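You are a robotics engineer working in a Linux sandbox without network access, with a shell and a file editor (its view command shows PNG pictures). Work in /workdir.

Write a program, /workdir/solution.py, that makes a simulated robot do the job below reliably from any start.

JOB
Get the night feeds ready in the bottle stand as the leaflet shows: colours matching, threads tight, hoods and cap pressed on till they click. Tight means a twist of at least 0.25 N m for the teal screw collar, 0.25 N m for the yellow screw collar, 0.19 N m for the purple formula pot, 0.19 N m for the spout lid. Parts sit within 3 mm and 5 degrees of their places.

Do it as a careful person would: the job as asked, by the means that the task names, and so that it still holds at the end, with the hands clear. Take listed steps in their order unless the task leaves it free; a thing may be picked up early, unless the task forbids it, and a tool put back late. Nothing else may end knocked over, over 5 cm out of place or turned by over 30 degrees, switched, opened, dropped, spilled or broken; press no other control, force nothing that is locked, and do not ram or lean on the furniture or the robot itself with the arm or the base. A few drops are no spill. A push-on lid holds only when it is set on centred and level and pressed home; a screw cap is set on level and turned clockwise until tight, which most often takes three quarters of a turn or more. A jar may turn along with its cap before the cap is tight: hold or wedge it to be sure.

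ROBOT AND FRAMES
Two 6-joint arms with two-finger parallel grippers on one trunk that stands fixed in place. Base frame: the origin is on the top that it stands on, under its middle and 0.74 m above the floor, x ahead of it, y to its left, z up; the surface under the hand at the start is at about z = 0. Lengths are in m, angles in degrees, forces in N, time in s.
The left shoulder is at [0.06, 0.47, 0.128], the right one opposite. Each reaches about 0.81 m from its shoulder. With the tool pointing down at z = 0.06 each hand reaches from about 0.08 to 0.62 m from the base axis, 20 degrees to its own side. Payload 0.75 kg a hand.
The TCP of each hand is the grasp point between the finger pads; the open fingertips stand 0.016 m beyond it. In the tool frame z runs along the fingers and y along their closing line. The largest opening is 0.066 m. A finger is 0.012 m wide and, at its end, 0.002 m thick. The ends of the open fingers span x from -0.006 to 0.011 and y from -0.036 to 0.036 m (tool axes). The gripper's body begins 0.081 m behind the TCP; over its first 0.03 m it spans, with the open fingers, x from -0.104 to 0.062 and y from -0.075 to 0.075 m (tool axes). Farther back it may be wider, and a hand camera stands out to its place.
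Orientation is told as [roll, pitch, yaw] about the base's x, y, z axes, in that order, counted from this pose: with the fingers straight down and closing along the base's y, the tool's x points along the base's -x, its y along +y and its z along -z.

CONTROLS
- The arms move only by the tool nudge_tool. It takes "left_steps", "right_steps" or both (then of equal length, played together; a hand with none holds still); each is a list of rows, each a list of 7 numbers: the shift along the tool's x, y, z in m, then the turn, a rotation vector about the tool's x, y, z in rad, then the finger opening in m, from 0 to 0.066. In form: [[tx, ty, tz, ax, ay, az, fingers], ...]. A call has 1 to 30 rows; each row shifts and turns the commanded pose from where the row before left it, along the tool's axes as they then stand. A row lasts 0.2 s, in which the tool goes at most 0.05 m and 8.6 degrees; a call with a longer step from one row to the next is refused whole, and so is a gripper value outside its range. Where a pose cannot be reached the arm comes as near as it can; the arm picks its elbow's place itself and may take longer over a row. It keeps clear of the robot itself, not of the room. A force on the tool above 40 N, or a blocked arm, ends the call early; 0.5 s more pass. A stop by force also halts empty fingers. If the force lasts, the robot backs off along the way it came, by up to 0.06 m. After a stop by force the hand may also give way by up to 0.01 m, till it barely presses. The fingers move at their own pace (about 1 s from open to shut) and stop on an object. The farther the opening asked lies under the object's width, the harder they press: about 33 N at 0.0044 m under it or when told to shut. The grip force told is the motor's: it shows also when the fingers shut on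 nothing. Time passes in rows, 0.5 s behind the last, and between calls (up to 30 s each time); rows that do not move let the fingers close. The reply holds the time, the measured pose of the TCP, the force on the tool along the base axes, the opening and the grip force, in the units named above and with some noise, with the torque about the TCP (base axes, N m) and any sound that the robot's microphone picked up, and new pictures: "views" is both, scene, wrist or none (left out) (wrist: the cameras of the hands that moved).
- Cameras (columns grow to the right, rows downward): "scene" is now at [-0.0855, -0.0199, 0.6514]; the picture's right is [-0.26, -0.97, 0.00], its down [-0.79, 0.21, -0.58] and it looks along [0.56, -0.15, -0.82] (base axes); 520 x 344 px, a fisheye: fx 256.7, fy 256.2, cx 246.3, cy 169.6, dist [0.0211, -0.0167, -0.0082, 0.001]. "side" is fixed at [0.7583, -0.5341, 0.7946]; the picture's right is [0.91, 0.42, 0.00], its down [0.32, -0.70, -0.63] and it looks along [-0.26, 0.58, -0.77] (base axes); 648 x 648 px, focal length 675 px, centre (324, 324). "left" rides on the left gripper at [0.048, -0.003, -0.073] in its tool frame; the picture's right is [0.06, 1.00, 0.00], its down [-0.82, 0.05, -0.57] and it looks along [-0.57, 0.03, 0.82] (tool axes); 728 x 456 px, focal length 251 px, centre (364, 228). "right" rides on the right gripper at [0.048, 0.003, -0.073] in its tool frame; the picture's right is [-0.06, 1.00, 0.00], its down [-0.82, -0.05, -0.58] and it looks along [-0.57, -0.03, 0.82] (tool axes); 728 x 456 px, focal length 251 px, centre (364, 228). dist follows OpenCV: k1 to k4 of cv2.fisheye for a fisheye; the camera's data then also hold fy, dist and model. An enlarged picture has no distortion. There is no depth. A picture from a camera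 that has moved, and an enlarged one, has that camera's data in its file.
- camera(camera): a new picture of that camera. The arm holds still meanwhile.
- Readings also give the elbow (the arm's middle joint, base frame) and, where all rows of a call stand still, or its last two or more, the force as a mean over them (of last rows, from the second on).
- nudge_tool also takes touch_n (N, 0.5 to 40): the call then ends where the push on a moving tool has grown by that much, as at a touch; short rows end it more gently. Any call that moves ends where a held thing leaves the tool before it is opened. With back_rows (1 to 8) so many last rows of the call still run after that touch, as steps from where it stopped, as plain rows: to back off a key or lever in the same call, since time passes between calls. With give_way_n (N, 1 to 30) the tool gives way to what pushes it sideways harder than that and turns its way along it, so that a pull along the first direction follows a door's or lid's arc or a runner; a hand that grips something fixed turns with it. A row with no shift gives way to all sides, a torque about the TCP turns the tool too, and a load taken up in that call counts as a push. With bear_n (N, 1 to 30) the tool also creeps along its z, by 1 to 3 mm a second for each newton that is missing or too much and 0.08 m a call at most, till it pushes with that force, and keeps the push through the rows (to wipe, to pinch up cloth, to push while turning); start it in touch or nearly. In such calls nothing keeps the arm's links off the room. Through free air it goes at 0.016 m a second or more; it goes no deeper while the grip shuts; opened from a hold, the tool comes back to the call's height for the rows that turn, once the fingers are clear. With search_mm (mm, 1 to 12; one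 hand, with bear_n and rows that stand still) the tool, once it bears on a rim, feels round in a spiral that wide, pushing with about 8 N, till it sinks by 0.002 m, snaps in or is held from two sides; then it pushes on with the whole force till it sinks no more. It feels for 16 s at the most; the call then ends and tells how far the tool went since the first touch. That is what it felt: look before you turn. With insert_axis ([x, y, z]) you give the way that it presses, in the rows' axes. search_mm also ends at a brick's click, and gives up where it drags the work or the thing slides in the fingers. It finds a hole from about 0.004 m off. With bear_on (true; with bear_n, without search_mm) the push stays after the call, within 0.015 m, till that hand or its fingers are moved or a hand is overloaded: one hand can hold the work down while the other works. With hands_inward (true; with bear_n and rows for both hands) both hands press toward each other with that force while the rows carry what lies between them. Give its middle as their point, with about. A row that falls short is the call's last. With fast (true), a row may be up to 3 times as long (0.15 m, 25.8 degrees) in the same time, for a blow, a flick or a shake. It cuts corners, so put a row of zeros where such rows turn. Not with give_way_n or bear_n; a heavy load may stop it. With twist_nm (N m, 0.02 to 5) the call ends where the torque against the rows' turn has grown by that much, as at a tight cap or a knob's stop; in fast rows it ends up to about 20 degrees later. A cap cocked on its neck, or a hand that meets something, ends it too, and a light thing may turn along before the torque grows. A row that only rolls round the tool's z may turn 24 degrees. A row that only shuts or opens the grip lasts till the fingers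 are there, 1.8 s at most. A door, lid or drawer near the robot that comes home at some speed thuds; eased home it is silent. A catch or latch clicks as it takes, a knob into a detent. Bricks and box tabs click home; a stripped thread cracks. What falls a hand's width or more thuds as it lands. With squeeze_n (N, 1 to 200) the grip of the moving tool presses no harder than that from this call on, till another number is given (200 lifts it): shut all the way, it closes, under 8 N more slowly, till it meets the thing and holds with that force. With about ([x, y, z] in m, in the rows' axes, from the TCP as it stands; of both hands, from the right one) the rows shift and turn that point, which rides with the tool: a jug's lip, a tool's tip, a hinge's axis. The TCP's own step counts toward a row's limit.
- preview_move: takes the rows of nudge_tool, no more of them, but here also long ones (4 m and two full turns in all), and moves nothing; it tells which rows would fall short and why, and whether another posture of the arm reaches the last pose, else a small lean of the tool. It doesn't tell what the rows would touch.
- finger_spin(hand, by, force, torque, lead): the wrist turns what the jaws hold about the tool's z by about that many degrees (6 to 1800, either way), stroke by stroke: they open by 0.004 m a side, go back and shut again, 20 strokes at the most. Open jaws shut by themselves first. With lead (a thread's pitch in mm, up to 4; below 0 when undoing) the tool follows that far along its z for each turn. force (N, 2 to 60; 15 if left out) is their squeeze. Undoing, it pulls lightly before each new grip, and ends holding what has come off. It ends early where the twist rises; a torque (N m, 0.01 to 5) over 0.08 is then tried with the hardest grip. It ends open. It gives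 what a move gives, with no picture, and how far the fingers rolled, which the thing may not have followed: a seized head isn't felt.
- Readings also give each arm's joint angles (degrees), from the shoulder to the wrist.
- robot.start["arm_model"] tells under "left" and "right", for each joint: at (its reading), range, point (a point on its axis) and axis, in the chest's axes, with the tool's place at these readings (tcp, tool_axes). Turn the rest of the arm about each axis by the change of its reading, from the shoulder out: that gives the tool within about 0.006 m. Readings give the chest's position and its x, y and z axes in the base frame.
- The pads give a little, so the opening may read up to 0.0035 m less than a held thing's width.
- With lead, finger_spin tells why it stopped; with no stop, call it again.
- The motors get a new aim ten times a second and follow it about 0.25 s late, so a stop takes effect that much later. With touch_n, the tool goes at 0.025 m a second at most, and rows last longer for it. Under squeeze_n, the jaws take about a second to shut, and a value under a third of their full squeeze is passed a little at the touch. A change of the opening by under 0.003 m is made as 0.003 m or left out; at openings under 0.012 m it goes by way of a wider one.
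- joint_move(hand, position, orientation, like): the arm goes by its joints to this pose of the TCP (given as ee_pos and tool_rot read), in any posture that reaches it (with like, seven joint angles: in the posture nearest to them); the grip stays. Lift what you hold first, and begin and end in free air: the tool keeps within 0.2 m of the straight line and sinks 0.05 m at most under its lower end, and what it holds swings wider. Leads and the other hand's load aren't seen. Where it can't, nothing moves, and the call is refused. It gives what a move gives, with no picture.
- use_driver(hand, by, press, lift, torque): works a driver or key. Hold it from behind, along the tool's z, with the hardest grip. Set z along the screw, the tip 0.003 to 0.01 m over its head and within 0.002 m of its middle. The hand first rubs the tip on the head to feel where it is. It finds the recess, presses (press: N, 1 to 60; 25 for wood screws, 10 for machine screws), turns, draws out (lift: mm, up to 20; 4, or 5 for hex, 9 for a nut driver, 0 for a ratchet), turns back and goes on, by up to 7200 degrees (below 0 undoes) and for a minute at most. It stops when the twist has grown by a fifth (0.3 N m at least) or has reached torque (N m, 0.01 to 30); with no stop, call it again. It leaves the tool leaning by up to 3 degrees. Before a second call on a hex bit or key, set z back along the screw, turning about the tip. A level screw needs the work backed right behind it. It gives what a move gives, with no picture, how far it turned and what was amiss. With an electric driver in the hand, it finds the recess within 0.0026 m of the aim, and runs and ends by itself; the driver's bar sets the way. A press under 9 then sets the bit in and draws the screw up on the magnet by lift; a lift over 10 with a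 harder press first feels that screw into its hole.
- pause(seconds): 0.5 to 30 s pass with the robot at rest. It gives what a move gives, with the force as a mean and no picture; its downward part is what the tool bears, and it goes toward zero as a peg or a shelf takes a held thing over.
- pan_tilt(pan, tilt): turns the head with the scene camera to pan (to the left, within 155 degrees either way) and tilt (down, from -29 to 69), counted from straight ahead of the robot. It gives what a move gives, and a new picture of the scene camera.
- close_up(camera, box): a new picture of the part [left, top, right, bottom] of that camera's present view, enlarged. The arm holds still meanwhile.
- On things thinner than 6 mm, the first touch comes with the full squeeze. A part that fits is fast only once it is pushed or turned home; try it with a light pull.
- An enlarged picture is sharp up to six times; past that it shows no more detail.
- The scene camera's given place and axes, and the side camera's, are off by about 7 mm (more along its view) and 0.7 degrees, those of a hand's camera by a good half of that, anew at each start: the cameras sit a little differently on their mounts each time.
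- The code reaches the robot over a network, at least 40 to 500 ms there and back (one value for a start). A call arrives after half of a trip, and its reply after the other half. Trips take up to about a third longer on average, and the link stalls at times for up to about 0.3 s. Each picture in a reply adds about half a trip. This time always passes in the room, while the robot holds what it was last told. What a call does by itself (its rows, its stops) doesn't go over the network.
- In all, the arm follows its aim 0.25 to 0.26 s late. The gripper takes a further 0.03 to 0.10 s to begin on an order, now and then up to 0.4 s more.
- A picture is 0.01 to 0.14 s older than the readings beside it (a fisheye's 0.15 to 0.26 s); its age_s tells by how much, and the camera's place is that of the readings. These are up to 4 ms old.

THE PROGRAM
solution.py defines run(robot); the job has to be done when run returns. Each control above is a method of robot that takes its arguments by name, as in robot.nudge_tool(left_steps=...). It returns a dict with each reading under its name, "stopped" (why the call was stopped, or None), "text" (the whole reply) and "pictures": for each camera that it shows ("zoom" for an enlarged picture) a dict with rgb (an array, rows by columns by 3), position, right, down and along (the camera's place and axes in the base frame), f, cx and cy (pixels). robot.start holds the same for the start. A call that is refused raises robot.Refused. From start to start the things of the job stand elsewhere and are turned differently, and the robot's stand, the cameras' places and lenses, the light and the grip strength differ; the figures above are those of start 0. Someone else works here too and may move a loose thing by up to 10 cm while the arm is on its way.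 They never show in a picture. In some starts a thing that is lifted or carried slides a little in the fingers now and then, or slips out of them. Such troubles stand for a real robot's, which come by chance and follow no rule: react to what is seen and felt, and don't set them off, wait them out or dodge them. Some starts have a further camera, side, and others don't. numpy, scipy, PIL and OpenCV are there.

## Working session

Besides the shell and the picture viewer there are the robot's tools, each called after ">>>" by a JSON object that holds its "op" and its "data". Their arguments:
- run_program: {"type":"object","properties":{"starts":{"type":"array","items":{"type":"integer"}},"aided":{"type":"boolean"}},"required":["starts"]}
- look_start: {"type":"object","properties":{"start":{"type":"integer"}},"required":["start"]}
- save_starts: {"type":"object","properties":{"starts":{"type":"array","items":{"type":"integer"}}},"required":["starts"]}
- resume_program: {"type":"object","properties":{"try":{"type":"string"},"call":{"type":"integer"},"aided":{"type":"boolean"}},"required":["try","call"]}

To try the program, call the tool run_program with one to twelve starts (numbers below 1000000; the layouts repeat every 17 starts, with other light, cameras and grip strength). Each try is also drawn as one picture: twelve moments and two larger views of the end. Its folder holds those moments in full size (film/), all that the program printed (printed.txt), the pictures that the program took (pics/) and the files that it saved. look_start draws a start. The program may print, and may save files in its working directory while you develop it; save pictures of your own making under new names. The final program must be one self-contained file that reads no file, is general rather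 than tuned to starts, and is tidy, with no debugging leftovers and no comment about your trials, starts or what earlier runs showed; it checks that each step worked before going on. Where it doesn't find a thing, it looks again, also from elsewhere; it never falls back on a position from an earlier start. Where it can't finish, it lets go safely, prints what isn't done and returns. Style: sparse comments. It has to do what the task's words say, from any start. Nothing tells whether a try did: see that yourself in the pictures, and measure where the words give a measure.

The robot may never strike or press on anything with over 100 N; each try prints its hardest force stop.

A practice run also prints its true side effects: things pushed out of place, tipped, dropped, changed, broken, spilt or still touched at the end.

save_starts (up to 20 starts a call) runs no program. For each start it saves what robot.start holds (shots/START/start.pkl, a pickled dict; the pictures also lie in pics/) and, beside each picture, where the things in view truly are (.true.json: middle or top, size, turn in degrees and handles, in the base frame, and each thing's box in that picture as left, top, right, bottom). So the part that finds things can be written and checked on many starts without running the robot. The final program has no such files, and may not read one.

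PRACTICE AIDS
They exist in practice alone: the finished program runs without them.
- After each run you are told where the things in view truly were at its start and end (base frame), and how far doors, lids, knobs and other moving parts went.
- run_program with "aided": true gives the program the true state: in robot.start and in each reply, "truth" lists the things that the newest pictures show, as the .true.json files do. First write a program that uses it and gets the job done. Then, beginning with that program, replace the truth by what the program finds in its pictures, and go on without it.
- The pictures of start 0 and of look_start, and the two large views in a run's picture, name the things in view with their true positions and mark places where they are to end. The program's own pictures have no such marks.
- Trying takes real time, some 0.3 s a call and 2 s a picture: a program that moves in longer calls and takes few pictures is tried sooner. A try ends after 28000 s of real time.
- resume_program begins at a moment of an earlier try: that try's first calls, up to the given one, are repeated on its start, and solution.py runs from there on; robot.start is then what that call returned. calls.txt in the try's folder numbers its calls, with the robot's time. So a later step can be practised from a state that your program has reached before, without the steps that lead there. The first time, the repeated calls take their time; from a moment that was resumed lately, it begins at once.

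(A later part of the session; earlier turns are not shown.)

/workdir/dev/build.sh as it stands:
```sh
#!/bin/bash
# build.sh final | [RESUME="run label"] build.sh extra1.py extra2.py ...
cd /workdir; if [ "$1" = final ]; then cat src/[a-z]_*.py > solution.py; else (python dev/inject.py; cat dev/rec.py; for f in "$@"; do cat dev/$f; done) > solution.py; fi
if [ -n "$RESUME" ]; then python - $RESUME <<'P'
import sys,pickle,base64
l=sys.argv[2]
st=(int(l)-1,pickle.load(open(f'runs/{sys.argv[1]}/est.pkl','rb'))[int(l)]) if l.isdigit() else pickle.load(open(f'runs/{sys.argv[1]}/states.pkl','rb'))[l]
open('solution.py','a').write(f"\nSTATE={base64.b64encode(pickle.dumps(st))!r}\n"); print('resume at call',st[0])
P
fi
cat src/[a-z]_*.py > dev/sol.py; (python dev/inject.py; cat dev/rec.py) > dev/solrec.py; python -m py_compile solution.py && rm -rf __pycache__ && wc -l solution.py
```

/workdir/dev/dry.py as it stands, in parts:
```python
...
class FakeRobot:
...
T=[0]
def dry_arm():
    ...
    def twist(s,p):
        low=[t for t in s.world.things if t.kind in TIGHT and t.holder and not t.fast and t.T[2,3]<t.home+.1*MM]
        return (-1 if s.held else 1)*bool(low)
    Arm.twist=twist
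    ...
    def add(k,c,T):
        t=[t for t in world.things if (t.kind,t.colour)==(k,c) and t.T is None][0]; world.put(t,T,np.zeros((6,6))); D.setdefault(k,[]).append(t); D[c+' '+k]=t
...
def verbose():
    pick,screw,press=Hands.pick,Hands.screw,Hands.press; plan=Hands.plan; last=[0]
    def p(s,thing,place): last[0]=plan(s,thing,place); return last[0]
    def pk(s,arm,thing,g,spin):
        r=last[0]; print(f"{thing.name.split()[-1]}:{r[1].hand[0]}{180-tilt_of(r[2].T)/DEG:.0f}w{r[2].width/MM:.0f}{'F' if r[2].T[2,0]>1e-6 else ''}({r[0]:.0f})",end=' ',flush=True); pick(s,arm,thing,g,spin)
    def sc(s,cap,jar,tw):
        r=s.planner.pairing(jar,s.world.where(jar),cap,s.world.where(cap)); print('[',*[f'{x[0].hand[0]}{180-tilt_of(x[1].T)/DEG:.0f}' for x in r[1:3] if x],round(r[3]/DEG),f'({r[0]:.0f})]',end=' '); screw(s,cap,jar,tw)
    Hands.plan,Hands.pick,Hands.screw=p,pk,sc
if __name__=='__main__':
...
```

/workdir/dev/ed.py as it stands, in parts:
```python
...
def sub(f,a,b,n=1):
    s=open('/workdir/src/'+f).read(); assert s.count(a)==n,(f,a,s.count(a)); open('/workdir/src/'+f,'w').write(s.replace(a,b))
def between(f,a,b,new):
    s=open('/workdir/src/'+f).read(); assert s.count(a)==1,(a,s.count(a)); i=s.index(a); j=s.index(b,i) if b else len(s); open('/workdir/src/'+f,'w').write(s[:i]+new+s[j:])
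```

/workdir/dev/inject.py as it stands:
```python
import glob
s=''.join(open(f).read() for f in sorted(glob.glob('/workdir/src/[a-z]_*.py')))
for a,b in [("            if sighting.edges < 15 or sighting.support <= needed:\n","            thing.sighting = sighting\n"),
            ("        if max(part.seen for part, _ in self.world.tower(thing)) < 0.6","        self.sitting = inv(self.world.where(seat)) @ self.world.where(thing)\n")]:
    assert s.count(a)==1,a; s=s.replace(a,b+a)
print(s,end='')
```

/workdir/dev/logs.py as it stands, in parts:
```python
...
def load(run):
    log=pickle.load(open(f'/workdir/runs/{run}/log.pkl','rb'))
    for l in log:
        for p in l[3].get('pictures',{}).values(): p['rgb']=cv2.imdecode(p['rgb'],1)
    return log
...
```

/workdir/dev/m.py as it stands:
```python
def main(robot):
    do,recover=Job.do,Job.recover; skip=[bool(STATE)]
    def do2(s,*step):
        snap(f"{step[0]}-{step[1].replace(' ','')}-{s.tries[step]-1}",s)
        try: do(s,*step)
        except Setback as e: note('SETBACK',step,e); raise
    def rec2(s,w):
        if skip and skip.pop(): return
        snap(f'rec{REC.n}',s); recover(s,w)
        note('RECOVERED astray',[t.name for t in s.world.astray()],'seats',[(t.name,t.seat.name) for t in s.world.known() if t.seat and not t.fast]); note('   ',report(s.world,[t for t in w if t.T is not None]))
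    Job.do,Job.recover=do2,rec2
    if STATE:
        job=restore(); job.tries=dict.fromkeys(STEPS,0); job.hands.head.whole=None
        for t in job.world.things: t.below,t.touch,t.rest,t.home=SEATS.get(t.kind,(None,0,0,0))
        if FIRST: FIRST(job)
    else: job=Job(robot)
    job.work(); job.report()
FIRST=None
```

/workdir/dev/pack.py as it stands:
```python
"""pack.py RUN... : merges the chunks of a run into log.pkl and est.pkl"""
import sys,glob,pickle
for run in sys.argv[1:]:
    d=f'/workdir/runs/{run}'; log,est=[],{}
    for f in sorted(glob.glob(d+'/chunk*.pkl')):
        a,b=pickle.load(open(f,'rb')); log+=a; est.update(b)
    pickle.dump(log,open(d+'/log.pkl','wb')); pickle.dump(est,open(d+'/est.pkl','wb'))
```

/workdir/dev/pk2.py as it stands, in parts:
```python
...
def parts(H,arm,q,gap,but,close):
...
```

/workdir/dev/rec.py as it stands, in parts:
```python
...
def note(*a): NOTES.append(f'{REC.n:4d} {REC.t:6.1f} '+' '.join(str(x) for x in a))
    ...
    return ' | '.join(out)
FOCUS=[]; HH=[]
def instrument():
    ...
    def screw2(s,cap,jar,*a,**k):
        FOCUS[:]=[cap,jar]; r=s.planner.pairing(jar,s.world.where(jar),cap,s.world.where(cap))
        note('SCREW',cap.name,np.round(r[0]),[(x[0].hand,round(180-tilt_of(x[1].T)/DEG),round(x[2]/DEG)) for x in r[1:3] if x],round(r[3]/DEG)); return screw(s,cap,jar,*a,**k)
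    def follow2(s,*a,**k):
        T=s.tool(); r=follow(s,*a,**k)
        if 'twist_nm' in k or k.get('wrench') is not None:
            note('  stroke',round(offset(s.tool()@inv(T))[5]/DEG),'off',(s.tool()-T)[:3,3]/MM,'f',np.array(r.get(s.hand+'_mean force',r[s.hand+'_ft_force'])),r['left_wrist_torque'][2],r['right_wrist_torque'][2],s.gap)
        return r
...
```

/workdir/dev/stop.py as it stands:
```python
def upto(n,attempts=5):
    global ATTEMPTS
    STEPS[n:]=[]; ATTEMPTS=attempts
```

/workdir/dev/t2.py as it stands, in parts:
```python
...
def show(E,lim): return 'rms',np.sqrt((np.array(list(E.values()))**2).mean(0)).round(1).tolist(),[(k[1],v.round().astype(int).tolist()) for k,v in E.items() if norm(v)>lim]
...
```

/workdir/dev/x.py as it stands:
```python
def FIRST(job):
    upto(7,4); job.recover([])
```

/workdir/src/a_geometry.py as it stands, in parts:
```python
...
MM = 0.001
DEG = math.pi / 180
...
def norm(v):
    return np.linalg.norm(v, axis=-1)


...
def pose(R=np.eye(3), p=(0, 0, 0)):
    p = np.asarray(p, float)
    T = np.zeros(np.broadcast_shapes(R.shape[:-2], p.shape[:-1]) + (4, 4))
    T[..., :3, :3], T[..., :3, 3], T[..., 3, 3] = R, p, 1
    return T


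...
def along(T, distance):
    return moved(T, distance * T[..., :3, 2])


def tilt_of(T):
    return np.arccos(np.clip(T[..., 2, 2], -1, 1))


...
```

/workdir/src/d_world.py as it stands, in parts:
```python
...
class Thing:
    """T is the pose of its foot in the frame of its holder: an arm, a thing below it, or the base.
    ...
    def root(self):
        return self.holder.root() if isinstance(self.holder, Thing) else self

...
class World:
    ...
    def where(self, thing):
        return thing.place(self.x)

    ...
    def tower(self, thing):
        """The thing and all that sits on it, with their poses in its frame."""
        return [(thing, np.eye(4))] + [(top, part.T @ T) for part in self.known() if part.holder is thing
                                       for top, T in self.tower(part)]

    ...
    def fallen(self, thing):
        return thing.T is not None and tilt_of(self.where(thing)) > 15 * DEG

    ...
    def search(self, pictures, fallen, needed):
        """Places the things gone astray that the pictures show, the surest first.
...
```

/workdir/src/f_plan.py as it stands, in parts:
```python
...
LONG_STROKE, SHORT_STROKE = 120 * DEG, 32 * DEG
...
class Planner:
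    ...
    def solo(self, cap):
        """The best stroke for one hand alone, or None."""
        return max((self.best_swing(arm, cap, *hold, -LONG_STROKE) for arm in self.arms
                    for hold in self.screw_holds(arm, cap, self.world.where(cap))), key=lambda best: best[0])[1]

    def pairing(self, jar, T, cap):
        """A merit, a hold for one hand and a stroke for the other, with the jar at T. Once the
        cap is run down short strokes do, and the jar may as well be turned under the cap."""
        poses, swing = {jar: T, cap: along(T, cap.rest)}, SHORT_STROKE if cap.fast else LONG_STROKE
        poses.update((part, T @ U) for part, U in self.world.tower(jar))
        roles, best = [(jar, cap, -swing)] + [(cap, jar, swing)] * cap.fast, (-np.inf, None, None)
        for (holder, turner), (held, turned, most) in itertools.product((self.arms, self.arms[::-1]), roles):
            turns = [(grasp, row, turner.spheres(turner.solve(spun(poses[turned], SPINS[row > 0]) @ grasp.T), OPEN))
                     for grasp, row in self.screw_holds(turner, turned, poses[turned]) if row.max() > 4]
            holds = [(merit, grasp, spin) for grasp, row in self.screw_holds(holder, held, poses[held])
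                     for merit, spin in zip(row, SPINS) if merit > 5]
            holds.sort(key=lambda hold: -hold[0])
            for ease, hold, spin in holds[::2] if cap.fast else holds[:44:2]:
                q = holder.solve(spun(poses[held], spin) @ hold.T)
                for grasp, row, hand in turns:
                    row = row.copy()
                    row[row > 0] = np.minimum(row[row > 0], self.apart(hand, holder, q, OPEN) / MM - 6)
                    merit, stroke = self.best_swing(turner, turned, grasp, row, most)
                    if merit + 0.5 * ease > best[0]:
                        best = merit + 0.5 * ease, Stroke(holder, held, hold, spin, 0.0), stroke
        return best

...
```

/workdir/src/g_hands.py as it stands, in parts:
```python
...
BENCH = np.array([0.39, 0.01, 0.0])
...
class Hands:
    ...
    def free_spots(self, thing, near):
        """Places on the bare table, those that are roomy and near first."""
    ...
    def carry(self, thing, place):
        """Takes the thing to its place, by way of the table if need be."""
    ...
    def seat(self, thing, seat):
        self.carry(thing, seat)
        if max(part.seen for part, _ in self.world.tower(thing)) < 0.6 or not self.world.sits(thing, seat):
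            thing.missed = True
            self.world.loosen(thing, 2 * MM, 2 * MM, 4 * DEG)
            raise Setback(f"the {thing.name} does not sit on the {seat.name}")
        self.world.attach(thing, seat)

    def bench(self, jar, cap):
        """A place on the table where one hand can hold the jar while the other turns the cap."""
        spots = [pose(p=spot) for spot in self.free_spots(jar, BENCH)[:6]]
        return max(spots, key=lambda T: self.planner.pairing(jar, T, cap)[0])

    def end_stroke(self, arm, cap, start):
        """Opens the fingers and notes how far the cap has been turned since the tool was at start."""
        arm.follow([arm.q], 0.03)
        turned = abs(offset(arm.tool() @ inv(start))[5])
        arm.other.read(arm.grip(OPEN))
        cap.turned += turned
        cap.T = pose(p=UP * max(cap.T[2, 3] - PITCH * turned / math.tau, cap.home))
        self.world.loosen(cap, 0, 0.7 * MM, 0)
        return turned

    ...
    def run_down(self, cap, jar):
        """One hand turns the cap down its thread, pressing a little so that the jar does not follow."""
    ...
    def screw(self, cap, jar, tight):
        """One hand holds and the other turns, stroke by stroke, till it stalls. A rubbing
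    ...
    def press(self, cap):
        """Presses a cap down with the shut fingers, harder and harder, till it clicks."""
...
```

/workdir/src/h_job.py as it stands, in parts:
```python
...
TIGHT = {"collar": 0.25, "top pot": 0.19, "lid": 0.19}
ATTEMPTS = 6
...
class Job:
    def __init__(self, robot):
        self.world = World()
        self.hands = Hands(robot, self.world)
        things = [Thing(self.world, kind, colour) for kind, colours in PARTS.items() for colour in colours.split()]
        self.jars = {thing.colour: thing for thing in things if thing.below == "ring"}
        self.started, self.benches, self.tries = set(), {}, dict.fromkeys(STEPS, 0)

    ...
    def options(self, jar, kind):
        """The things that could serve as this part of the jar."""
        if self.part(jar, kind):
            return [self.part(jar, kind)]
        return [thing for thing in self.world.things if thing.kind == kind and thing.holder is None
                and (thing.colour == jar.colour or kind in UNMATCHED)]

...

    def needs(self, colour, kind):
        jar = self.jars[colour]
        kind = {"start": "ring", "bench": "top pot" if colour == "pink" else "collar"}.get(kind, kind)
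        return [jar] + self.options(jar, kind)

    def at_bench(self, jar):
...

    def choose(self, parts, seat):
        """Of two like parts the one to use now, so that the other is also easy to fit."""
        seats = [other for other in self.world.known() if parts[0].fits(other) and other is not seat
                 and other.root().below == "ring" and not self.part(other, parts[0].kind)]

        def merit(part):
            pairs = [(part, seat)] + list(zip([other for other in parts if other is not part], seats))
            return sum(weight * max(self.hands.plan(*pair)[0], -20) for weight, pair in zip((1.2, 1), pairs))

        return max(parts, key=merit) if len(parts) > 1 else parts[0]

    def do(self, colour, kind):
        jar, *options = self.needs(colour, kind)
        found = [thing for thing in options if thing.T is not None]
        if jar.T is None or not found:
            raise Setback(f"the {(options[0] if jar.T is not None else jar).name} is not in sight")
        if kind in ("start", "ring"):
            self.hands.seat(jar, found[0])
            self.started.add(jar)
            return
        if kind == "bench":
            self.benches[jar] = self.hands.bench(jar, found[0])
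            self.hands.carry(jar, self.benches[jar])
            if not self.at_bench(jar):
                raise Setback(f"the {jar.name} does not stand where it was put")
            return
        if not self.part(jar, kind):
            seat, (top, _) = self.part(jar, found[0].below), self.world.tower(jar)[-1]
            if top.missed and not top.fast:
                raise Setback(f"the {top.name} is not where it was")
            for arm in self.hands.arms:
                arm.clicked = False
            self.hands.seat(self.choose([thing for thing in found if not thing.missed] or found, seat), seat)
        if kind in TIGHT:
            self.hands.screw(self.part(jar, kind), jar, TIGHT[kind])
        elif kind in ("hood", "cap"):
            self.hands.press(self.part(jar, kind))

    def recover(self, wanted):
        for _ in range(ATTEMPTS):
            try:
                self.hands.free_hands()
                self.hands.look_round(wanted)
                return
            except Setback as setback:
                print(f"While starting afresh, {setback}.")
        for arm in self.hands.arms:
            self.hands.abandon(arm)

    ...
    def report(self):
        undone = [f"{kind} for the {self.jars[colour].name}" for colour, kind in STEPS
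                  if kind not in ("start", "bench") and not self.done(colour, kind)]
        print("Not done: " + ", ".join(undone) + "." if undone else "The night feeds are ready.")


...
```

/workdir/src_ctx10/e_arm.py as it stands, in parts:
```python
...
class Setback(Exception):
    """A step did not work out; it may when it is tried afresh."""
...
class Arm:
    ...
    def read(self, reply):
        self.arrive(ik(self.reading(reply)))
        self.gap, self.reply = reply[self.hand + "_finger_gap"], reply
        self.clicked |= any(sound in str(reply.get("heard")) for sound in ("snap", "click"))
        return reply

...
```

```bash
cd /workdir/dev && python - <<'E'
from ed import *
between('g_hands.py',"    def bench(self, jar, cap):","    def end_stroke(",'''    def to_bench(self, jar, cap):
        """Sets the jar on the table where one hand can hold it while the other turns the cap."""
        spots = [pose(p=spot) for spot in self.free_spots(jar, BENCH)[:6]]
        bench = max(spots, key=lambda T: self.planner.pairing(jar, T, cap)[0])
        self.carry(jar, bench)
        if norm((self.world.where(jar) - bench)[:3, 3]) > 0.015 or self.world.fallen(jar):
            raise Setback(f"the {jar.name} does not stand where it was put")

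    def cramped(self, jar, cap):
        _, _, stroke = self.planner.pairing(jar, self.world.where(jar), cap)
        return stroke is None or not cap.fast and abs(stroke.swing) < LONG_STROKE / 3

''')
between('h_job.py',"    def needs(self, colour, kind):","    def choose(",'''    def needs(self, colour, kind):
        jar = self.jars[colour]
        return [jar] + self.options(jar, "ring" if kind == "start" else kind)

''')
between('h_job.py',"    def do(self, colour, kind):","    def recover(",'''    def fit(self, jar, parts):
        """Sets one of the parts on the jar."""
        seat, (top, _) = self.part(jar, parts[0].below), self.world.tower(jar)[-1]
        if top.missed and not top.fast:
            raise Setback(f"the {top.name} is not where it was")
        for arm in self.hands.arms:
            arm.clicked = False
        self.hands.seat(self.choose([part for part in parts if not part.missed] or parts, seat), seat)

    def do(self, colour, kind):
        hands, (jar, *options) = self.hands, self.needs(colour, kind)
        found = [thing for thing in options if thing.T is not None]
        if jar.T is None or not found:
            raise Setback(f"the {(options[0] if jar.T is not None else jar).name} is not in sight")
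        if kind in ("start", "ring"):
            hands.seat(jar, found[0])
            self.started.add(jar)
            return
        if kind in ("top pot", "lid") and hands.cramped(self.part(jar, found[0].below), found[0]):
            hands.to_bench(jar, found[0])
        if not self.part(jar, kind):
            self.fit(jar, found)
        part = self.part(jar, kind)
        if kind == "collar":
            if not part.fast:
                hands.run_down(part, jar)
            if hands.cramped(jar, part) or jar.seat and self.tries[colour, kind] > ATTEMPTS / 2:
                hands.to_bench(jar, part)
        if kind in TIGHT:
            hands.screw(part, jar, TIGHT[kind])
        elif kind in ("hood", "cap"):
            hands.press(part)

''')
sub('h_job.py',"hands.cramped(self.part(jar, found[0].below), found[0])","hands.cramped(jar, found[0])")
sub('h_job.py',"self.started, self.benches, self.tries = set(), {}, dict","self.started, self.tries = set(), dict")
sub('h_job.py','if kind not in ("start", "bench") and','if kind != "start" and')
sub('f_plan.py','''        poses, swing = {jar: T, cap: along(T, cap.rest)}, SHORT_STROKE if cap.fast else LONG_STROKE
        poses.update((part, T @ U) for part, U in self.world.tower(jar))
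''','''        poses = {part: T @ U for part, U in self.world.tower(jar)}
        poses.setdefault(cap, along(poses[next(filter(cap.fits, poses))], cap.rest))
        swing = SHORT_STROKE if cap.fast else LONG_STROKE
''')
s=open('rec.py').read()
a=s.index("        FOCUS[:]=[cap,jar]; r=s.planner.pairing"); b=s.index("    def follow2")
s=s[:a]+"""        FOCUS[:]=[cap,jar]; SHOW.append(1); return screw(s,cap,jar,*a,**k)
    SHOW=[]; pairing,solo=Planner.pairing,Planner.solo
    def pairing2(s,jar,T,cap):
        r=pairing(s,jar,T,cap)
        if SHOW and SHOW.pop(): note('SCREW',cap.name,np.round(r[0]),*[show(x) for x in r[1:]])
        return r
    def solo2(s,cap):
        r=solo(s,cap); FOCUS[:]=[cap,cap.root()]; note('SCREW',cap.name,0,show(r)); return r
    Planner.pairing,Planner.solo=pairing2,solo2
"""+s[b:]
s=s.replace("FOCUS=[]; HH=[]","FOCUS=[]; HH=[]; Thing.tight=False\ndef show(x): return x and f'{x.arm.hand[0]}:{x.thing.kind[:3]}{x.grasp.T[2,3]/MM:.0f}/{180-tilt_of(x.grasp.T)/DEG:.0f}@{x.spin/DEG:.0f}{x.swing/DEG:+.0f}'")
s=s.replace("r['left_wrist_torque'][2],r['right_wrist_torque'][2],s.gap)","r['left_wrist_torque'][2],r['right_wrist_torque'][2],s.gap,'of',np.array(r[s.other.hand+'_ft_force']))")
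open('rec.py','w').write(s)
s=open('dry.py').read()
a=s.index("        r=s.planner.pairing"); b=s.index("    Hands.plan,Hands.pick")
s=s[:a]+"        t0=time.time(); r=s.planner.pairing(jar,s.world.where(jar),cap); print('[',*[show(x) for x in r[1:]],f'({r[0]:.0f}) {time.time()-t0:.0f}s]',end=' '); screw(s,cap,jar,tw)\n    solo=Planner.solo\n    def so(s,cap): r=solo(s,cap); print('<',show(r),'>',end=' '); return r\n    Planner.solo=so\n"+s[b:]
s=s.replace("T=[0]\n","T=[0]\ndef show(x): return x and f'{x.arm.hand[0]}:{x.thing.kind[:3]}{x.grasp.T[2,3]/MM:.0f}/{180-tilt_of(x.grasp.T)/DEG:.0f}@{x.spin/DEG:.0f}{x.swing/DEG:+.0f}'\n")
s=s.replace("and not t.fast and t.T","and not t.tight and t.T").replace("return (-1 if s.held else 1)*bool(low)","return (-1 if s.grasp.width<.055 and s.grasp.T[2,3]<.06 and (s.held or low and low[0].kind=='collar') else 1)*bool(low)")
open('dry.py','w').write(s)
E
./build.sh m.py; (python dry.py 1 4 9 > d1.txt 2>&1 & python dry.py 15 16 6 > d2.txt 2>&1; wait); cat d1.txt d2.txt
```

```text
2292 solution.py

== 1
bottle:r30w40(24) bottle:r60w40(19) vent:r35w23(25) vent:r65w23F(13) teat:r25w31(22) teat:r30w31(14) teat:l30w31(19) collar:l25w55(20) < l:col20/35@44-120 > [ r:col17/60@88+0 l:bot42/60@272+32 (28) 1s] collar:l40w55(19) < r:col20/35@80-104 > [ r:bot42/60@68+0 l:col20/35@296-32 (30) 7s] hood:l40w56(21) hood:l35w56(22) pot:r30w54(12) pot:l60w54(15) pot:l60w54(15) pot:l20w54(23) [ r:bas36/60@56+0 l:top51/30@280-88 (30) 0s] lid:l25w21(24) [ r:bas36/60@56+0 l:lid29/35@284-96 (36) 0s] pot:l35w21(23) cap:l25w28(21) The night feeds are ready.
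time 857 100

== 4
bottle:r30w40(24) bottle:r65w40(17) vent:r35w23(25) vent:r100w42(15) vent:l40w23(22) teat:r25w31(21) teat:r30w31(14) teat:l30w31(19) collar:l30w55(20) < l:col20/35@56-120 > [ r:col17/60@92+0 l:bot42/60@284+28 (27) 1s] collar:l45w55(18) < r:col20/40@68-104 > [ r:bot42/60@60+0 l:col19/45@284-32 (29) 6s] hood:l45w56(20) hood:l35w56(22) pot:r30w54(12) pot:l60w54(15) pot:l60w54(15) pot:l25w54(23) [ r:bas36/60@48+0 l:top51/30@272-88 (30) 1s] lid:l30w21(24) [ r:bas36/60@48+0 l:lid29/35@276-96 (36) 1s] pot:l35w21(23) cap:l35w28(20) The night feeds are ready.
time 887 159

== 9
bottle:r30w40(24) bottle:r65w40(17) vent:r35w23(25) vent:r70w23(13) teat:r25w31(22) teat:r30w31(14) teat:l25w31(18) collar:l30w55(20) < l:col20/35@60-120 > [ r:col16/65@104+0 l:bot42/60@288+32 (27) 2s] collar:l35w55(19) < r:col20/35@76-104 > [ r:bot42/60@72+0 l:col20/35@292-32 (30) 5s] hood:l40w56(21) hood:l35w56(22) pot:r30w54(12) pot:l60w54(15) pot:l60w54(15) pot:l25w54(22) [ l:bas36/60@220+0 r:top51/30@84-88 (30) 1s] lid:l30w21(24) [ r:bas36/60@76+0 l:lid28/45@312-112 (37) 1s] pot:l35w21(23) cap:l30w28(21) The night feeds are ready.
time 878 119

== 15
bottle:r30w40(24) bottle:r70w40(16) vent:r35w23(25) vent:r75w23(15) teat:r30w31(21) teat:r30w31(14) teat:l30w31(19) collar:l30w55(20) < l:col20/35@56-120 > [ r:col16/65@96+0 l:bot42/60@280+32 (26) 1s] collar:l40w55(18) < r:col20/35@68-88 > [ r:bot42/60@72+0 l:col20/40@296-32 (30) 6s] hood:l45w56(20) hood:l35w56(22) pot:r25w54(12) pot:l60w54(15) pot:l60w54(15) pot:l20w54(23) [ r:bas36/60@36+0 l:top51/30@260-88 (30) 1s] lid:l25w21(24) [ r:bas36/60@36+0 l:lid29/35@264-96 (36) 1s] pot:l35w21(23) cap:l35w28(20) The night feeds are ready.
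time 871 101

== 16
bottle:r35w40(24) bottle:r30w40(20) bottle:l35w40(25) vent:r40w23(22) vent:r80w8F(1) vent:l35w23(22) teat:r35w31(22) teat:r30w31(14) teat:l30w31(19) collar:l25w55(20) < l:col20/35@348-120 > bottle:l35w55(24) [ r:bot50/60@84+0 l:col20/35@280-32 (30) 10s] bottle:l35w55(24) collar:l30w55(20) < l:col19/45@356-104 > [ r:bot42/60@68+0 l:col20/35@292-32 (30) 8s] hood:l35w56(21) hood:l30w56(22) pot:r30w54(12) pot:l60w54(15) pot:l60w54(15) pot:l20w54(23) [ r:bas36/60@64+0 l:top51/30@288-88 (30) 1s] lid:l25w21(24) [ r:bas36/60@64+0 l:lid28/40@296-104 (37) 1s] pot:l35w21(23) cap:l20w28(21) The night feeds are ready.
time 956 334

== 6
bottle:r30w40(24) bottle:r60w40(19) vent:r35w23(25) vent:r70w23(19) teat:r30w31(22) teat:r55w31(15) collar:l30w55(20) < l:col20/35@40-120 > [ r:col17/60@84+0 l:bot42/60@260+28 (28) 2s] collar:l45w55(18) < r:col20/40@76-108 > [ r:bot42/60@60+0 l:col19/45@288-32 (29) 3s] hood:l45w56(20) hood:l35w56(22) pot:r25w54(9) pot:l50w54(12) pot:l50w54(12) pot:l25w54(23) [ r:bas36/60@64+0 l:top51/30@288-88 (30) 1s] lid:l30w21(24) [ r:bas36/60@64+0 l:lid28/40@296-104 (37) 1s] pot:l35w21(22) cap:l30w28(20) The night feeds are ready.
time 854 104
```

```bash
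cd /workdir/dev
echo "upto(10,4)" > x.py; ./build.sh m.py stop.py x.py
```

```text
2296 solution.py
```

>>> {"op": "run_program", "data": {"starts": [122,123,128,134,135,137], "aided": true}}

```text
start 122: the program ran to its end; ended at 1077 s after 565 calls; force stops 0; side effects: none; picture: runs/041_start122/film.png
truly, at the start (base frame, m): bottle stand middle [0.509, 0.051, 0.018], turned 92.0 degrees; teal feeding bottle middle [0.45, -0.31, 0.054], turned 90.0 degrees; vent tube middle [0.606, -0.23, 0.045], turned 0.0 degrees; silicone teat middle [0.528, -0.23, 0.024], turned 0.0 degrees; yellow feeding bottle middle [0.45, -0.23, 0.054], turned 130.0 degrees; vent tube middle [0.568, -0.164, 0.017], turned -169.0 degrees; silicone teat middle [0.435, -0.139, 0.024], turned 5.0 degrees; pink formula pot middle [0.567, -0.31, 0.025], turned 90.0 degrees; teal screw collar middle [0.606, 0.25, 0.014], turned 0.0 degrees; teal bottle hood middle [0.45, 0.25, 0.031], turned 0.0 degrees; yellow screw collar middle [0.606, 0.33, 0.014], turned 0.0 degrees; yellow bottle hood middle [0.45, 0.33, 0.031], turned 0.0 degrees; purple formula pot middle [0.458, 0.41, 0.029], turned 90.0 degrees; spout lid middle [0.567, 0.41, 0.023], turned 90.0 degrees; spout cap middle [0.528, 0.29, 0.012], turned 0.0 degrees; night feed leaflet middle [0.18, 0.047, 0.133], turned 84.0 degrees
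truly, at the end (base frame, m): bottle stand middle [0.508, 0.053, 0.018], turned 93.0 degrees; teal feeding bottle middle [0.512, -0.032, 0.062], turned 78.0 degrees; vent tube middle [0.512, -0.032, 0.084], turned -12.0 degrees; silicone teat middle [0.504, 0.138, 0.134], turned 63.0 degrees; yellow feeding bottle middle [0.503, 0.138, 0.062], turned -135.0 degrees; vent tube middle [0.504, 0.139, 0.084], turned -176.0 degrees; silicone teat middle [0.512, -0.033, 0.134], turned -26.0 degrees; pink formula pot middle [0.567, -0.31, 0.025], turned 90.0 degrees; teal screw collar middle [0.512, -0.032, 0.109], turned -43.0 degrees; teal bottle hood middle [0.45, 0.25, 0.031], turned 0.0 degrees; yellow screw collar middle [0.503, 0.138, 0.109], turned -40.0 degrees; yellow bottle hood middle [0.45, 0.33, 0.031], turned 0.0 degrees; purple formula pot middle [0.458, 0.41, 0.029], turned 90.0 degrees; spout lid middle [0.567, 0.41, 0.023], turned 90.0 degrees; spout cap middle [0.528, 0.29, 0.012], turned 0.0 degrees; green toddler t-shirt middle [0.501, -0.52, 0.022], its own corners (two of the hem, then the upper outer ends) [[0.455, -0.464, 0.016], [0.487, -0.467, 0.001], [0.472, -0.523, 0.001], [0.604, -0.466, 0.001]], the middle of its top edge [0.516, -0.554, 0.004], 23% lying open
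The left arm stopped in row 1 (left hand): the held thing left the tool; looking again.
The night feeds are ready.

start 123: the program ran to its end; ended at 919 s after 494 calls; force stops 0; side effects: none; picture: runs/041_start123/film.png
truly, at the start (base frame, m): bottle stand middle [0.533, 0.042, 0.018], turned 87.0 degrees; teal feeding bottle middle [0.448, -0.352, 0.054], turned 102.0 degrees; vent tube middle [0.606, -0.237, 0.017], turned -6.0 degrees; silicone teat middle [0.508, -0.258, 0.024], turned 12.0 degrees; yellow feeding bottle middle [0.413, -0.203, 0.054], turned 170.0 degrees; vent tube middle [0.569, -0.164, 0.045], turned 12.0 degrees; silicone teat middle [0.508, -0.19, 0.024], turned 2.0 degrees; pink formula pot middle [0.562, -0.329, 0.025], turned 102.0 degrees; teal screw collar middle [0.606, 0.25, 0.014], turned 0.0 degrees; teal bottle hood middle [0.45, 0.25, 0.031], turned 0.0 degrees; yellow screw collar middle [0.606, 0.33, 0.014], turned 0.0 degrees; yellow bottle hood middle [0.45, 0.33, 0.031], turned 0.0 degrees; purple formula pot middle [0.458, 0.41, 0.029], turned 90.0 degrees; spout lid middle [0.567, 0.41, 0.023], turned 90.0 degrees; spout cap middle [0.528, 0.29, 0.012], turned 0.0 degrees; night feed leaflet middle [0.188, 0.053, 0.133], turned 87.0 degrees
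truly, at the end (base frame, m): bottle stand middle [0.533, 0.043, 0.018], turned 88.0 degrees; teal feeding bottle middle [0.529, -0.042, 0.062], turned 104.0 degrees; vent tube middle [0.536, 0.128, 0.084], turned 119.0 degrees; silicone teat middle [0.536, 0.128, 0.134], turned 72.0 degrees; yellow feeding bottle middle [0.536, 0.128, 0.062], turned 134.0 degrees; vent tube middle [0.529, -0.043, 0.084], turned -14.0 degrees; silicone teat middle [0.529, -0.043, 0.134], turned -4.0 degrees; pink formula pot middle [0.562, -0.329, 0.025], turned 102.0 degrees; teal screw collar middle [0.529, -0.042, 0.109], turned -40.0 degrees; teal bottle hood middle [0.45, 0.25, 0.031], turned 0.0 degrees; yellow screw collar middle [0.536, 0.128, 0.109], turned -40.0 degrees; yellow bottle hood middle [0.45, 0.33, 0.031], turned 0.0 degrees; purple formula pot middle [0.458, 0.41, 0.029], turned 90.0 degrees; spout lid middle [0.567, 0.41, 0.023], turned 90.0 degrees; spout cap middle [0.528, 0.29, 0.012], turned 0.0 degrees; green toddler t-shirt middle [0.501, -0.52, 0.022], its own corners (two of the hem, then the upper outer ends) [[0.455, -0.464, 0.016], [0.487, -0.467, 0.001], [0.472, -0.523, 0.001], [0.604, -0.466, 0.001]], the middle of its top edge [0.516, -0.554, 0.004], 23% lying open
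The night feeds are ready.

start 128: the program ran to its end; ended at 1112 s after 558 calls; force stops 0; side effects: none; picture: runs/041_start128/film.png
truly, at the start (base frame, m): bottle stand middle [0.513, 0.054, 0.018], turned 83.0 degrees; teal feeding bottle middle [0.455, -0.324, 0.054], turned 89.0 degrees; vent tube middle [0.613, -0.247, 0.045], turned -1.0 degrees; silicone teat middle [0.535, -0.246, 0.024], turned -1.0 degrees; yellow feeding bottle middle [0.369, -0.184, 0.05], turned -53.0 degrees; vent tube middle [0.604, -0.146, 0.018], turned -92.0 degrees; silicone teat middle [0.502, -0.159, 0.024], turned -158.0 degrees; pink formula pot middle [0.572, -0.326, 0.025], turned 89.0 degrees; teal screw collar middle [0.597, 0.261, 0.014], turned 1.0 degrees; teal bottle hood middle [0.441, 0.259, 0.031], turned 1.0 degrees; yellow screw collar middle [0.596, 0.341, 0.014], turned 1.0 degrees; yellow bottle hood middle [0.44, 0.339, 0.031], turned 1.0 degrees; purple formula pot middle [0.447, 0.419, 0.029], turned 91.0 degrees; spout lid middle [0.556, 0.421, 0.023], turned 91.0 degrees; spout cap middle [0.519, 0.3, 0.012], turned 1.0 degrees; night feed leaflet middle [0.189, 0.047, 0.133], turned 96.0 degrees
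truly, at the end (base frame, m): bottle stand middle [0.513, 0.055, 0.018], turned 84.0 degrees; teal feeding bottle middle [0.503, -0.03, 0.062], turned 73.0 degrees; vent tube middle [0.503, -0.03, 0.084], turned -20.0 degrees; silicone teat middle [0.504, -0.03, 0.134], turned -29.0 degrees; yellow feeding bottle middle [0.522, 0.14, 0.062], turned -144.0 degrees; vent tube middle [0.522, 0.14, 0.084], turned -78.0 degrees; silicone teat middle [0.522, 0.14, 0.134], turned -124.0 degrees; pink formula pot middle [0.572, -0.326, 0.025], turned 89.0 degrees; teal screw collar middle [0.503, -0.03, 0.109], turned -97.0 degrees; teal bottle hood middle [0.441, 0.259, 0.031], turned 1.0 degrees; yellow screw collar middle [0.522, 0.14, 0.109], turned -43.0 degrees; yellow bottle hood middle [0.44, 0.339, 0.031], turned 1.0 degrees; purple formula pot middle [0.447, 0.419, 0.029], turned 91.0 degrees; spout lid middle [0.556, 0.421, 0.023], turned 91.0 degrees; spout cap middle [0.519, 0.3, 0.012], turned 1.0 degrees; green toddler t-shirt middle [0.501, -0.52, 0.022], its own corners (two of the hem, then the upper outer ends) [[0.455, -0.464, 0.016], [0.487, -0.467, 0.001], [0.472, -0.523, 0.001], [0.604, -0.466, 0.001]], the middle of its top edge [0.516, -0.554, 0.004], 23% lying open
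The yellow bottle is not where it was; looking again.
The night feeds are ready.

start 134: the program ran to its end; ended at 909 s after 492 calls; force stops 0; side effects: none; picture: runs/041_start134/film.png
truly, at the start (base frame, m): bottle stand middle [0.529, 0.058, 0.018], turned 90.0 degrees; teal feeding bottle middle [0.432, -0.312, 0.054], turned 82.0 degrees; vent tube middle [0.598, -0.254, 0.045], turned -8.0 degrees; silicone teat middle [0.52, -0.243, 0.024], turned -8.0 degrees; yellow feeding bottle middle [0.443, -0.232, 0.054], turned 122.0 degrees; vent tube middle [0.609, -0.174, 0.045], turned -8.0 degrees; silicone teat middle [0.469, -0.144, 0.024], turned -69.0 degrees; pink formula pot middle [0.548, -0.328, 0.025], turned 82.0 degrees; teal screw collar middle [0.604, 0.264, 0.014], turned 3.0 degrees; teal bottle hood middle [0.448, 0.256, 0.031], turned 3.0 degrees; yellow screw collar middle [0.6, 0.344, 0.014], turned 3.0 degrees; yellow bottle hood middle [0.444, 0.336, 0.031], turned 3.0 degrees; purple formula pot middle [0.448, 0.416, 0.029], turned 93.0 degrees; spout lid middle [0.557, 0.422, 0.023], turned 93.0 degrees; spout cap middle [0.524, 0.3, 0.012], turned 3.0 degrees; night feed leaflet middle [0.182, -0.045, 0.133], turned 96.0 degrees
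truly, at the end (base frame, m): bottle stand middle [0.529, 0.06, 0.018], turned 92.0 degrees; teal feeding bottle middle [0.532, -0.025, 0.062], turned 67.0 degrees; vent tube middle [0.527, 0.146, 0.084], turned 79.0 degrees; silicone teat middle [0.527, 0.146, 0.134], turned 41.0 degrees; yellow feeding bottle middle [0.527, 0.146, 0.062], turned 72.0 degrees; vent tube middle [0.532, -0.024, 0.084], turned -32.0 degrees; silicone teat middle [0.532, -0.024, 0.134], turned -124.0 degrees; pink formula pot middle [0.548, -0.327, 0.025], turned 82.0 degrees; teal screw collar middle [0.532, -0.025, 0.109], turned -44.0 degrees; teal bottle hood middle [0.448, 0.256, 0.031], turned 3.0 degrees; yellow screw collar middle [0.527, 0.146, 0.109], turned -41.0 degrees; yellow bottle hood middle [0.444, 0.336, 0.031], turned 3.0 degrees; purple formula pot middle [0.448, 0.416, 0.029], turned 93.0 degrees; spout lid middle [0.557, 0.422, 0.023], turned 93.0 degrees; spout cap middle [0.524, 0.3, 0.012], turned 3.0 degrees; green toddler t-shirt middle [0.501, -0.52, 0.022], its own corners (two of the hem, then the upper outer ends) [[0.455, -0.464, 0.016], [0.487, -0.467, 0.001], [0.472, -0.523, 0.001], [0.604, -0.466, 0.001]], the middle of its top edge [0.516, -0.554, 0.004], 23% lying open
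The night feeds are ready.

start 135: the program ran to its end; ended at 1187 s after 604 calls; force stops 0; side effects: none; picture: runs/041_start135/film.png
truly, at the start (base frame, m): bottle stand middle [0.509, 0.102, 0.018], turned 87.0 degrees; teal feeding bottle middle [0.45, -0.26, 0.054], turned 90.0 degrees; vent tube middle [0.464, -0.089, 0.018], turned -91.0 degrees; silicone teat middle [0.528, -0.18, 0.024], turned 0.0 degrees; yellow feeding bottle middle [0.37, -0.174, 0.05], turned 98.0 degrees; vent tube middle [0.603, -0.038, 0.018], turned 134.0 degrees; silicone teat middle [0.528, -0.1, 0.024], turned 0.0 degrees; pink formula pot middle [0.567, -0.26, 0.025], turned 90.0 degrees; teal screw collar middle [0.593, 0.314, 0.014], turned 4.0 degrees; teal bottle hood middle [0.438, 0.303, 0.031], turned 4.0 degrees; yellow screw collar middle [0.588, 0.394, 0.014], turned 4.0 degrees; yellow bottle hood middle [0.432, 0.383, 0.031], turned 4.0 degrees; purple formula pot middle [0.435, 0.463, 0.029], turned 94.0 degrees; spout lid middle [0.544, 0.471, 0.023], turned 94.0 degrees; spout cap middle [0.513, 0.348, 0.012], turned 4.0 degrees; night feed leaflet middle [0.186, 0.076, 0.133], turned 86.0 degrees
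truly, at the end (base frame, m): bottle stand middle [0.51, 0.102, 0.018], turned 87.0 degrees; teal feeding bottle middle [0.506, 0.018, 0.062], turned 64.0 degrees; vent tube middle [0.506, 0.018, 0.084], turned 40.0 degrees; silicone teat middle [0.515, 0.188, 0.134], turned 9.0 degrees; yellow feeding bottle middle [0.515, 0.188, 0.062], turned 107.0 degrees; vent tube middle [0.516, 0.188, 0.084], turned 39.0 degrees; silicone teat middle [0.506, 0.017, 0.134], turned -31.0 degrees; pink formula pot middle [0.567, -0.26, 0.025], turned 90.0 degrees; teal screw collar middle [0.506, 0.018, 0.109], turned -71.0 degrees; teal bottle hood middle [0.438, 0.303, 0.031], turned 4.0 degrees; yellow screw collar middle [0.515, 0.188, 0.109], turned -63.0 degrees; yellow bottle hood middle [0.432, 0.383, 0.031], turned 4.0 degrees; purple formula pot middle [0.435, 0.463, 0.029], turned 94.0 degrees; spout lid middle [0.544, 0.471, 0.023], turned 94.0 degrees; spout cap middle [0.513, 0.348, 0.012], turned 4.0 degrees; green toddler t-shirt middle [0.501, -0.47, 0.022], its own corners (two of the hem, then the upper outer ends) [[0.455, -0.414, 0.016], [0.487, -0.417, 0.001], [0.472, -0.473, 0.001], [0.604, -0.416, 0.001]], the middle of its top edge [0.516, -0.504, 0.004], 23% lying open
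The night feeds are ready.

start 137: the program ran to its end; ended at 947 s after 500 calls; force stops 0; side effects: none; picture: runs/041_start137/film.png
truly, at the start (base frame, m): bottle stand middle [0.508, 0.05, 0.018], turned 90.0 degrees; teal feeding bottle middle [0.45, -0.31, 0.054], turned 90.0 degrees; vent tube middle [0.606, -0.23, 0.045], turned 0.0 degrees; silicone teat middle [0.528, -0.23, 0.024], turned 0.0 degrees; yellow feeding bottle middle [0.373, -0.228, 0.05], turned -98.0 degrees; vent tube middle [0.579, -0.161, 0.017], turned -166.0 degrees; silicone teat middle [0.505, -0.149, 0.024], turned 64.0 degrees; pink formula pot middle [0.567, -0.31, 0.025], turned 90.0 degrees; teal screw collar middle [0.579, 0.247, 0.014], turned 0.0 degrees; teal bottle hood middle [0.423, 0.248, 0.031], turned 0.0 degrees; yellow screw collar middle [0.58, 0.327, 0.014], turned 0.0 degrees; yellow bottle hood middle [0.424, 0.328, 0.031], turned 0.0 degrees; purple formula pot middle [0.432, 0.408, 0.029], turned 90.0 degrees; spout lid middle [0.541, 0.407, 0.023], turned 90.0 degrees; spout cap middle [0.501, 0.288, 0.012], turned 0.0 degrees; night feed leaflet middle [0.188, -0.007, 0.133], turned 89.0 degrees
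truly, at the end (base frame, m): bottle stand middle [0.507, 0.053, 0.018], turned 91.0 degrees; teal feeding bottle middle [0.509, -0.031, 0.062], turned 81.0 degrees; vent tube middle [0.509, -0.031, 0.084], turned -9.0 degrees; silicone teat middle [0.506, 0.139, 0.134], turned 50.0 degrees; yellow feeding bottle middle [0.505, 0.139, 0.062], turned -127.0 degrees; vent tube middle [0.505, 0.139, 0.084], turned 139.0 degrees; silicone teat middle [0.509, -0.031, 0.134], turned 43.0 degrees; pink formula pot middle [0.567, -0.31, 0.025], turned 90.0 degrees; teal screw collar middle [0.509, -0.031, 0.109], turned -36.0 degrees; teal bottle hood middle [0.423, 0.248, 0.031], turned 0.0 degrees; yellow screw collar middle [0.505, 0.139, 0.109], turned -41.0 degrees; yellow bottle hood middle [0.424, 0.328, 0.031], turned 0.0 degrees; purple formula pot middle [0.432, 0.408, 0.029], turned 90.0 degrees; spout lid middle [0.541, 0.407, 0.023], turned 90.0 degrees; spout cap middle [0.501, 0.288, 0.012], turned 0.0 degrees; green toddler t-shirt middle [0.501, -0.52, 0.022], its own corners (two of the hem, then the upper outer ends) [[0.455, -0.464, 0.016], [0.487, -0.467, 0.001], [0.472, -0.523, 0.001], [0.604, -0.466, 0.001]], the middle of its top edge [0.516, -0.554, 0.004], 23% lying open
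The night feeds are ready.
```

```bash
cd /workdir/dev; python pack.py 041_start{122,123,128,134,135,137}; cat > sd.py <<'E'
"""sd.py RUN colour: truth of stand, bottle and collar through the screwing"""
import sys,pickle,numpy as np,re
run,c=sys.argv[1:3]; log={l[0]:l for l in pickle.load(open(f'/workdir/runs/{run}/log.pkl','rb')) if 'refused' not in l[3]}
on=0; s0=None; line=''
for l in open(f'/workdir/runs/{run}/notes.txt'):
    w=l.split(); n=int(w[0])
    if w[2]=='SCREW' and w[3]==c: on+=1; print(' '.join(w))
    elif w[2] in('SNAP',) and on: break
    if not on or on<int(sys.argv[3]): continue
    if w[2]=='stroke': m=re.search(r'f \[.*?\] (\S+) (\S+) .* of (\[.*\])',l); line+=f' {w[3]}:{m[1]}/{m[2]}'
    if w[2]=='grip': line+=' G' if w[3]=='0.0' else ' O'
    if w[2]=='look':
        t={x['name']:x for x in log[n][3].get('truth') or []}; st,b,k=t.get('bottle stand'),t.get(c+' feeding bottle'),t.get(c+' screw collar')
        f=lambda x:f"{x['centre'][0]*1000:.0f},{x['centre'][1]*1000:.0f} T{x['tilt']} y{x['yaw']:.0f}" if x else '-'
        print(n,line,'|',f(st),'|',f(b),'|',f(k),f"rel {(k['yaw']-b['yaw'])%360:.0f}" if b and k else ''); line=''
E
python sd.py 041_start137 yellow 1; python sd.py 041_start137 teal 2
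```

```text
234 431.2 SCREW yellow collar 0 l:col20/35@52-120
237  | 508,50 T0 y90 | 507,135 T0 y-122 | 507,135 T0 y-23 rel 99
239  | 508,50 T0 y90 | 507,135 T0 y-122 | 507,135 T0 y-23 rel 99
241  | 508,50 T0 y90 | 507,135 T0 y-122 | 507,135 T0 y-23 rel 99
249  G -121:f/[-7.9 O | 508,50 T0 y90 | 508,135 T0 y-124 | 508,135 T0 y-142 rel 342
256  G -121:f/[-7.9 O | 508,50 T0 y90 | 509,135 T0 y-128 | 509,135 T0 y100 rel 228
264  G -121:f/[-6.7 O | 508,50 T0 y90 | 509,135 T0 y-135 | 509,135 T0 y-21 rel 114
274  G -121:f/[-9.0 O | 508,50 T0 y90 | 509,135 T0 y-139 | 509,135 T0 y-142 rel 357
283  G -121:f/[-9.6 O | 508,51 T0 y90 | 508,136 T0 y-142 | 508,136 T0 y98 rel 240
292  G -121:f/[-7.0 O | 508,51 T0 y90 | 508,137 T0 y-144 | 508,137 T0 y-21 rel 123
300  G -20:f/[6.4 O | 508,51 T0 y90 | 507,135 T0 y-145 | 507,135 T0 y-42 rel 103
303  | 508,51 T0 y90 | 507,135 T0 y-145 | 507,135 T0 y-42 rel 103
303 583.3 SCREW yellow collar 28.0 r:col17/60@88+0 l:bot42/60@272+32
309  | 508,51 T0 y90 | 507,135 T0 y-145 | 507,135 T0 y-42 rel 103
311  | 508,51 T0 y90 | 507,135 T0 y-145 | 507,135 T0 y-42 rel 103
313  | 508,51 T0 y90 | 507,135 T0 y-145 | 507,135 T0 y-42 rel 103
316  G 0:f/[-10.3 | 508,51 T0 y90 | 507,135 T0 y-145 | 507,135 T0 y-41 rel 104
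319  | 508,51 T0 y90 | 507,136 T0 y-145 | 507,136 T0 y-41 rel 104
321  | 508,51 T0 y90 | 507,136 T0 y-145 | 507,136 T0 y-41 rel 104
323  | 508,51 T0 y90 | 507,136 T0 y-145 | 507,136 T0 y-41 rel 104
339  G 3:f/[14.3 4:f/[14.3 4:f/[16.3 4:f/[16.8 2:f/[11.9 1:f/[12.0 2:f/[8.6 2:f/[9.4 2:f/[10.0 2:f/[8.4 2:f/[10.8 O | 507,52 T0 y91 | 505,138 T0 y-130 | 505,138 T0 y-41 rel 89
345  G 3:f/[14.0 1:f/[12.6 O | 507,53 T0 y91 | 505,138 T1 y-127 | 504,139 T1 y-41 rel 86
347  | 507,53 T0 y91 | 505,138 T1 y-127 | 504,138 T1 y-41 rel 86
349  | 507,53 T0 y91 | 505,138 T0 y-127 | 505,138 T0 y-41 rel 86
351  | 507,53 T0 y91 | 505,138 T0 y-127 | 505,138 T0 y-41 rel 86
380 704.3 SCREW teal collar 0 r:col20/35@76-104
454 865.2 SCREW teal collar 30.0 r:bot42/60@64+0 l:col20/35@292-32
457  | 507,53 T0 y91 | 508,-33 T0 y83 | 508,-33 T0 y-24 rel 253
459  | 507,53 T0 y91 | 508,-33 T0 y83 | 508,-33 T0 y-24 rel 253
461  | 507,53 T0 y91 | 508,-33 T0 y83 | 508,-33 T0 y-24 rel 253
464  G 0:f/[-6.2 | 507,53 T0 y91 | 509,-32 T1 y83 | 508,-31 T1 y-23 rel 254
467  | 507,53 T0 y91 | 509,-31 T1 y83 | 508,-31 T1 y-23 rel 254
469  | 507,53 T0 y91 | 509,-31 T1 y83 | 508,-31 T1 y-23 rel 254
471  | 507,53 T0 y91 | 509,-31 T1 y83 | 508,-31 T1 y-23 rel 254
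479  G -4:f/[0.2 -4:f/[-9.4 -1:f/[12.8 O | 507,53 T0 y91 | 509,-30 T1 y83 | 508,-29 T1 y-32 rel 245
487  G -3:f/[-6.9 O | 507,53 T0 y91 | 508,-30 T1 y81 | 508,-29 T1 y-36 rel 243
489  | 507,53 T0 y91 | 508,-30 T1 y81 | 508,-29 T1 y-36 rel 243
491  | 507,53 T0 y91 | 509,-31 T0 y81 | 509,-31 T0 y-36 rel 243
493  | 507,53 T0 y91 | 509,-31 T0 y81 | 509,-31 T0 y-36 rel 243
```

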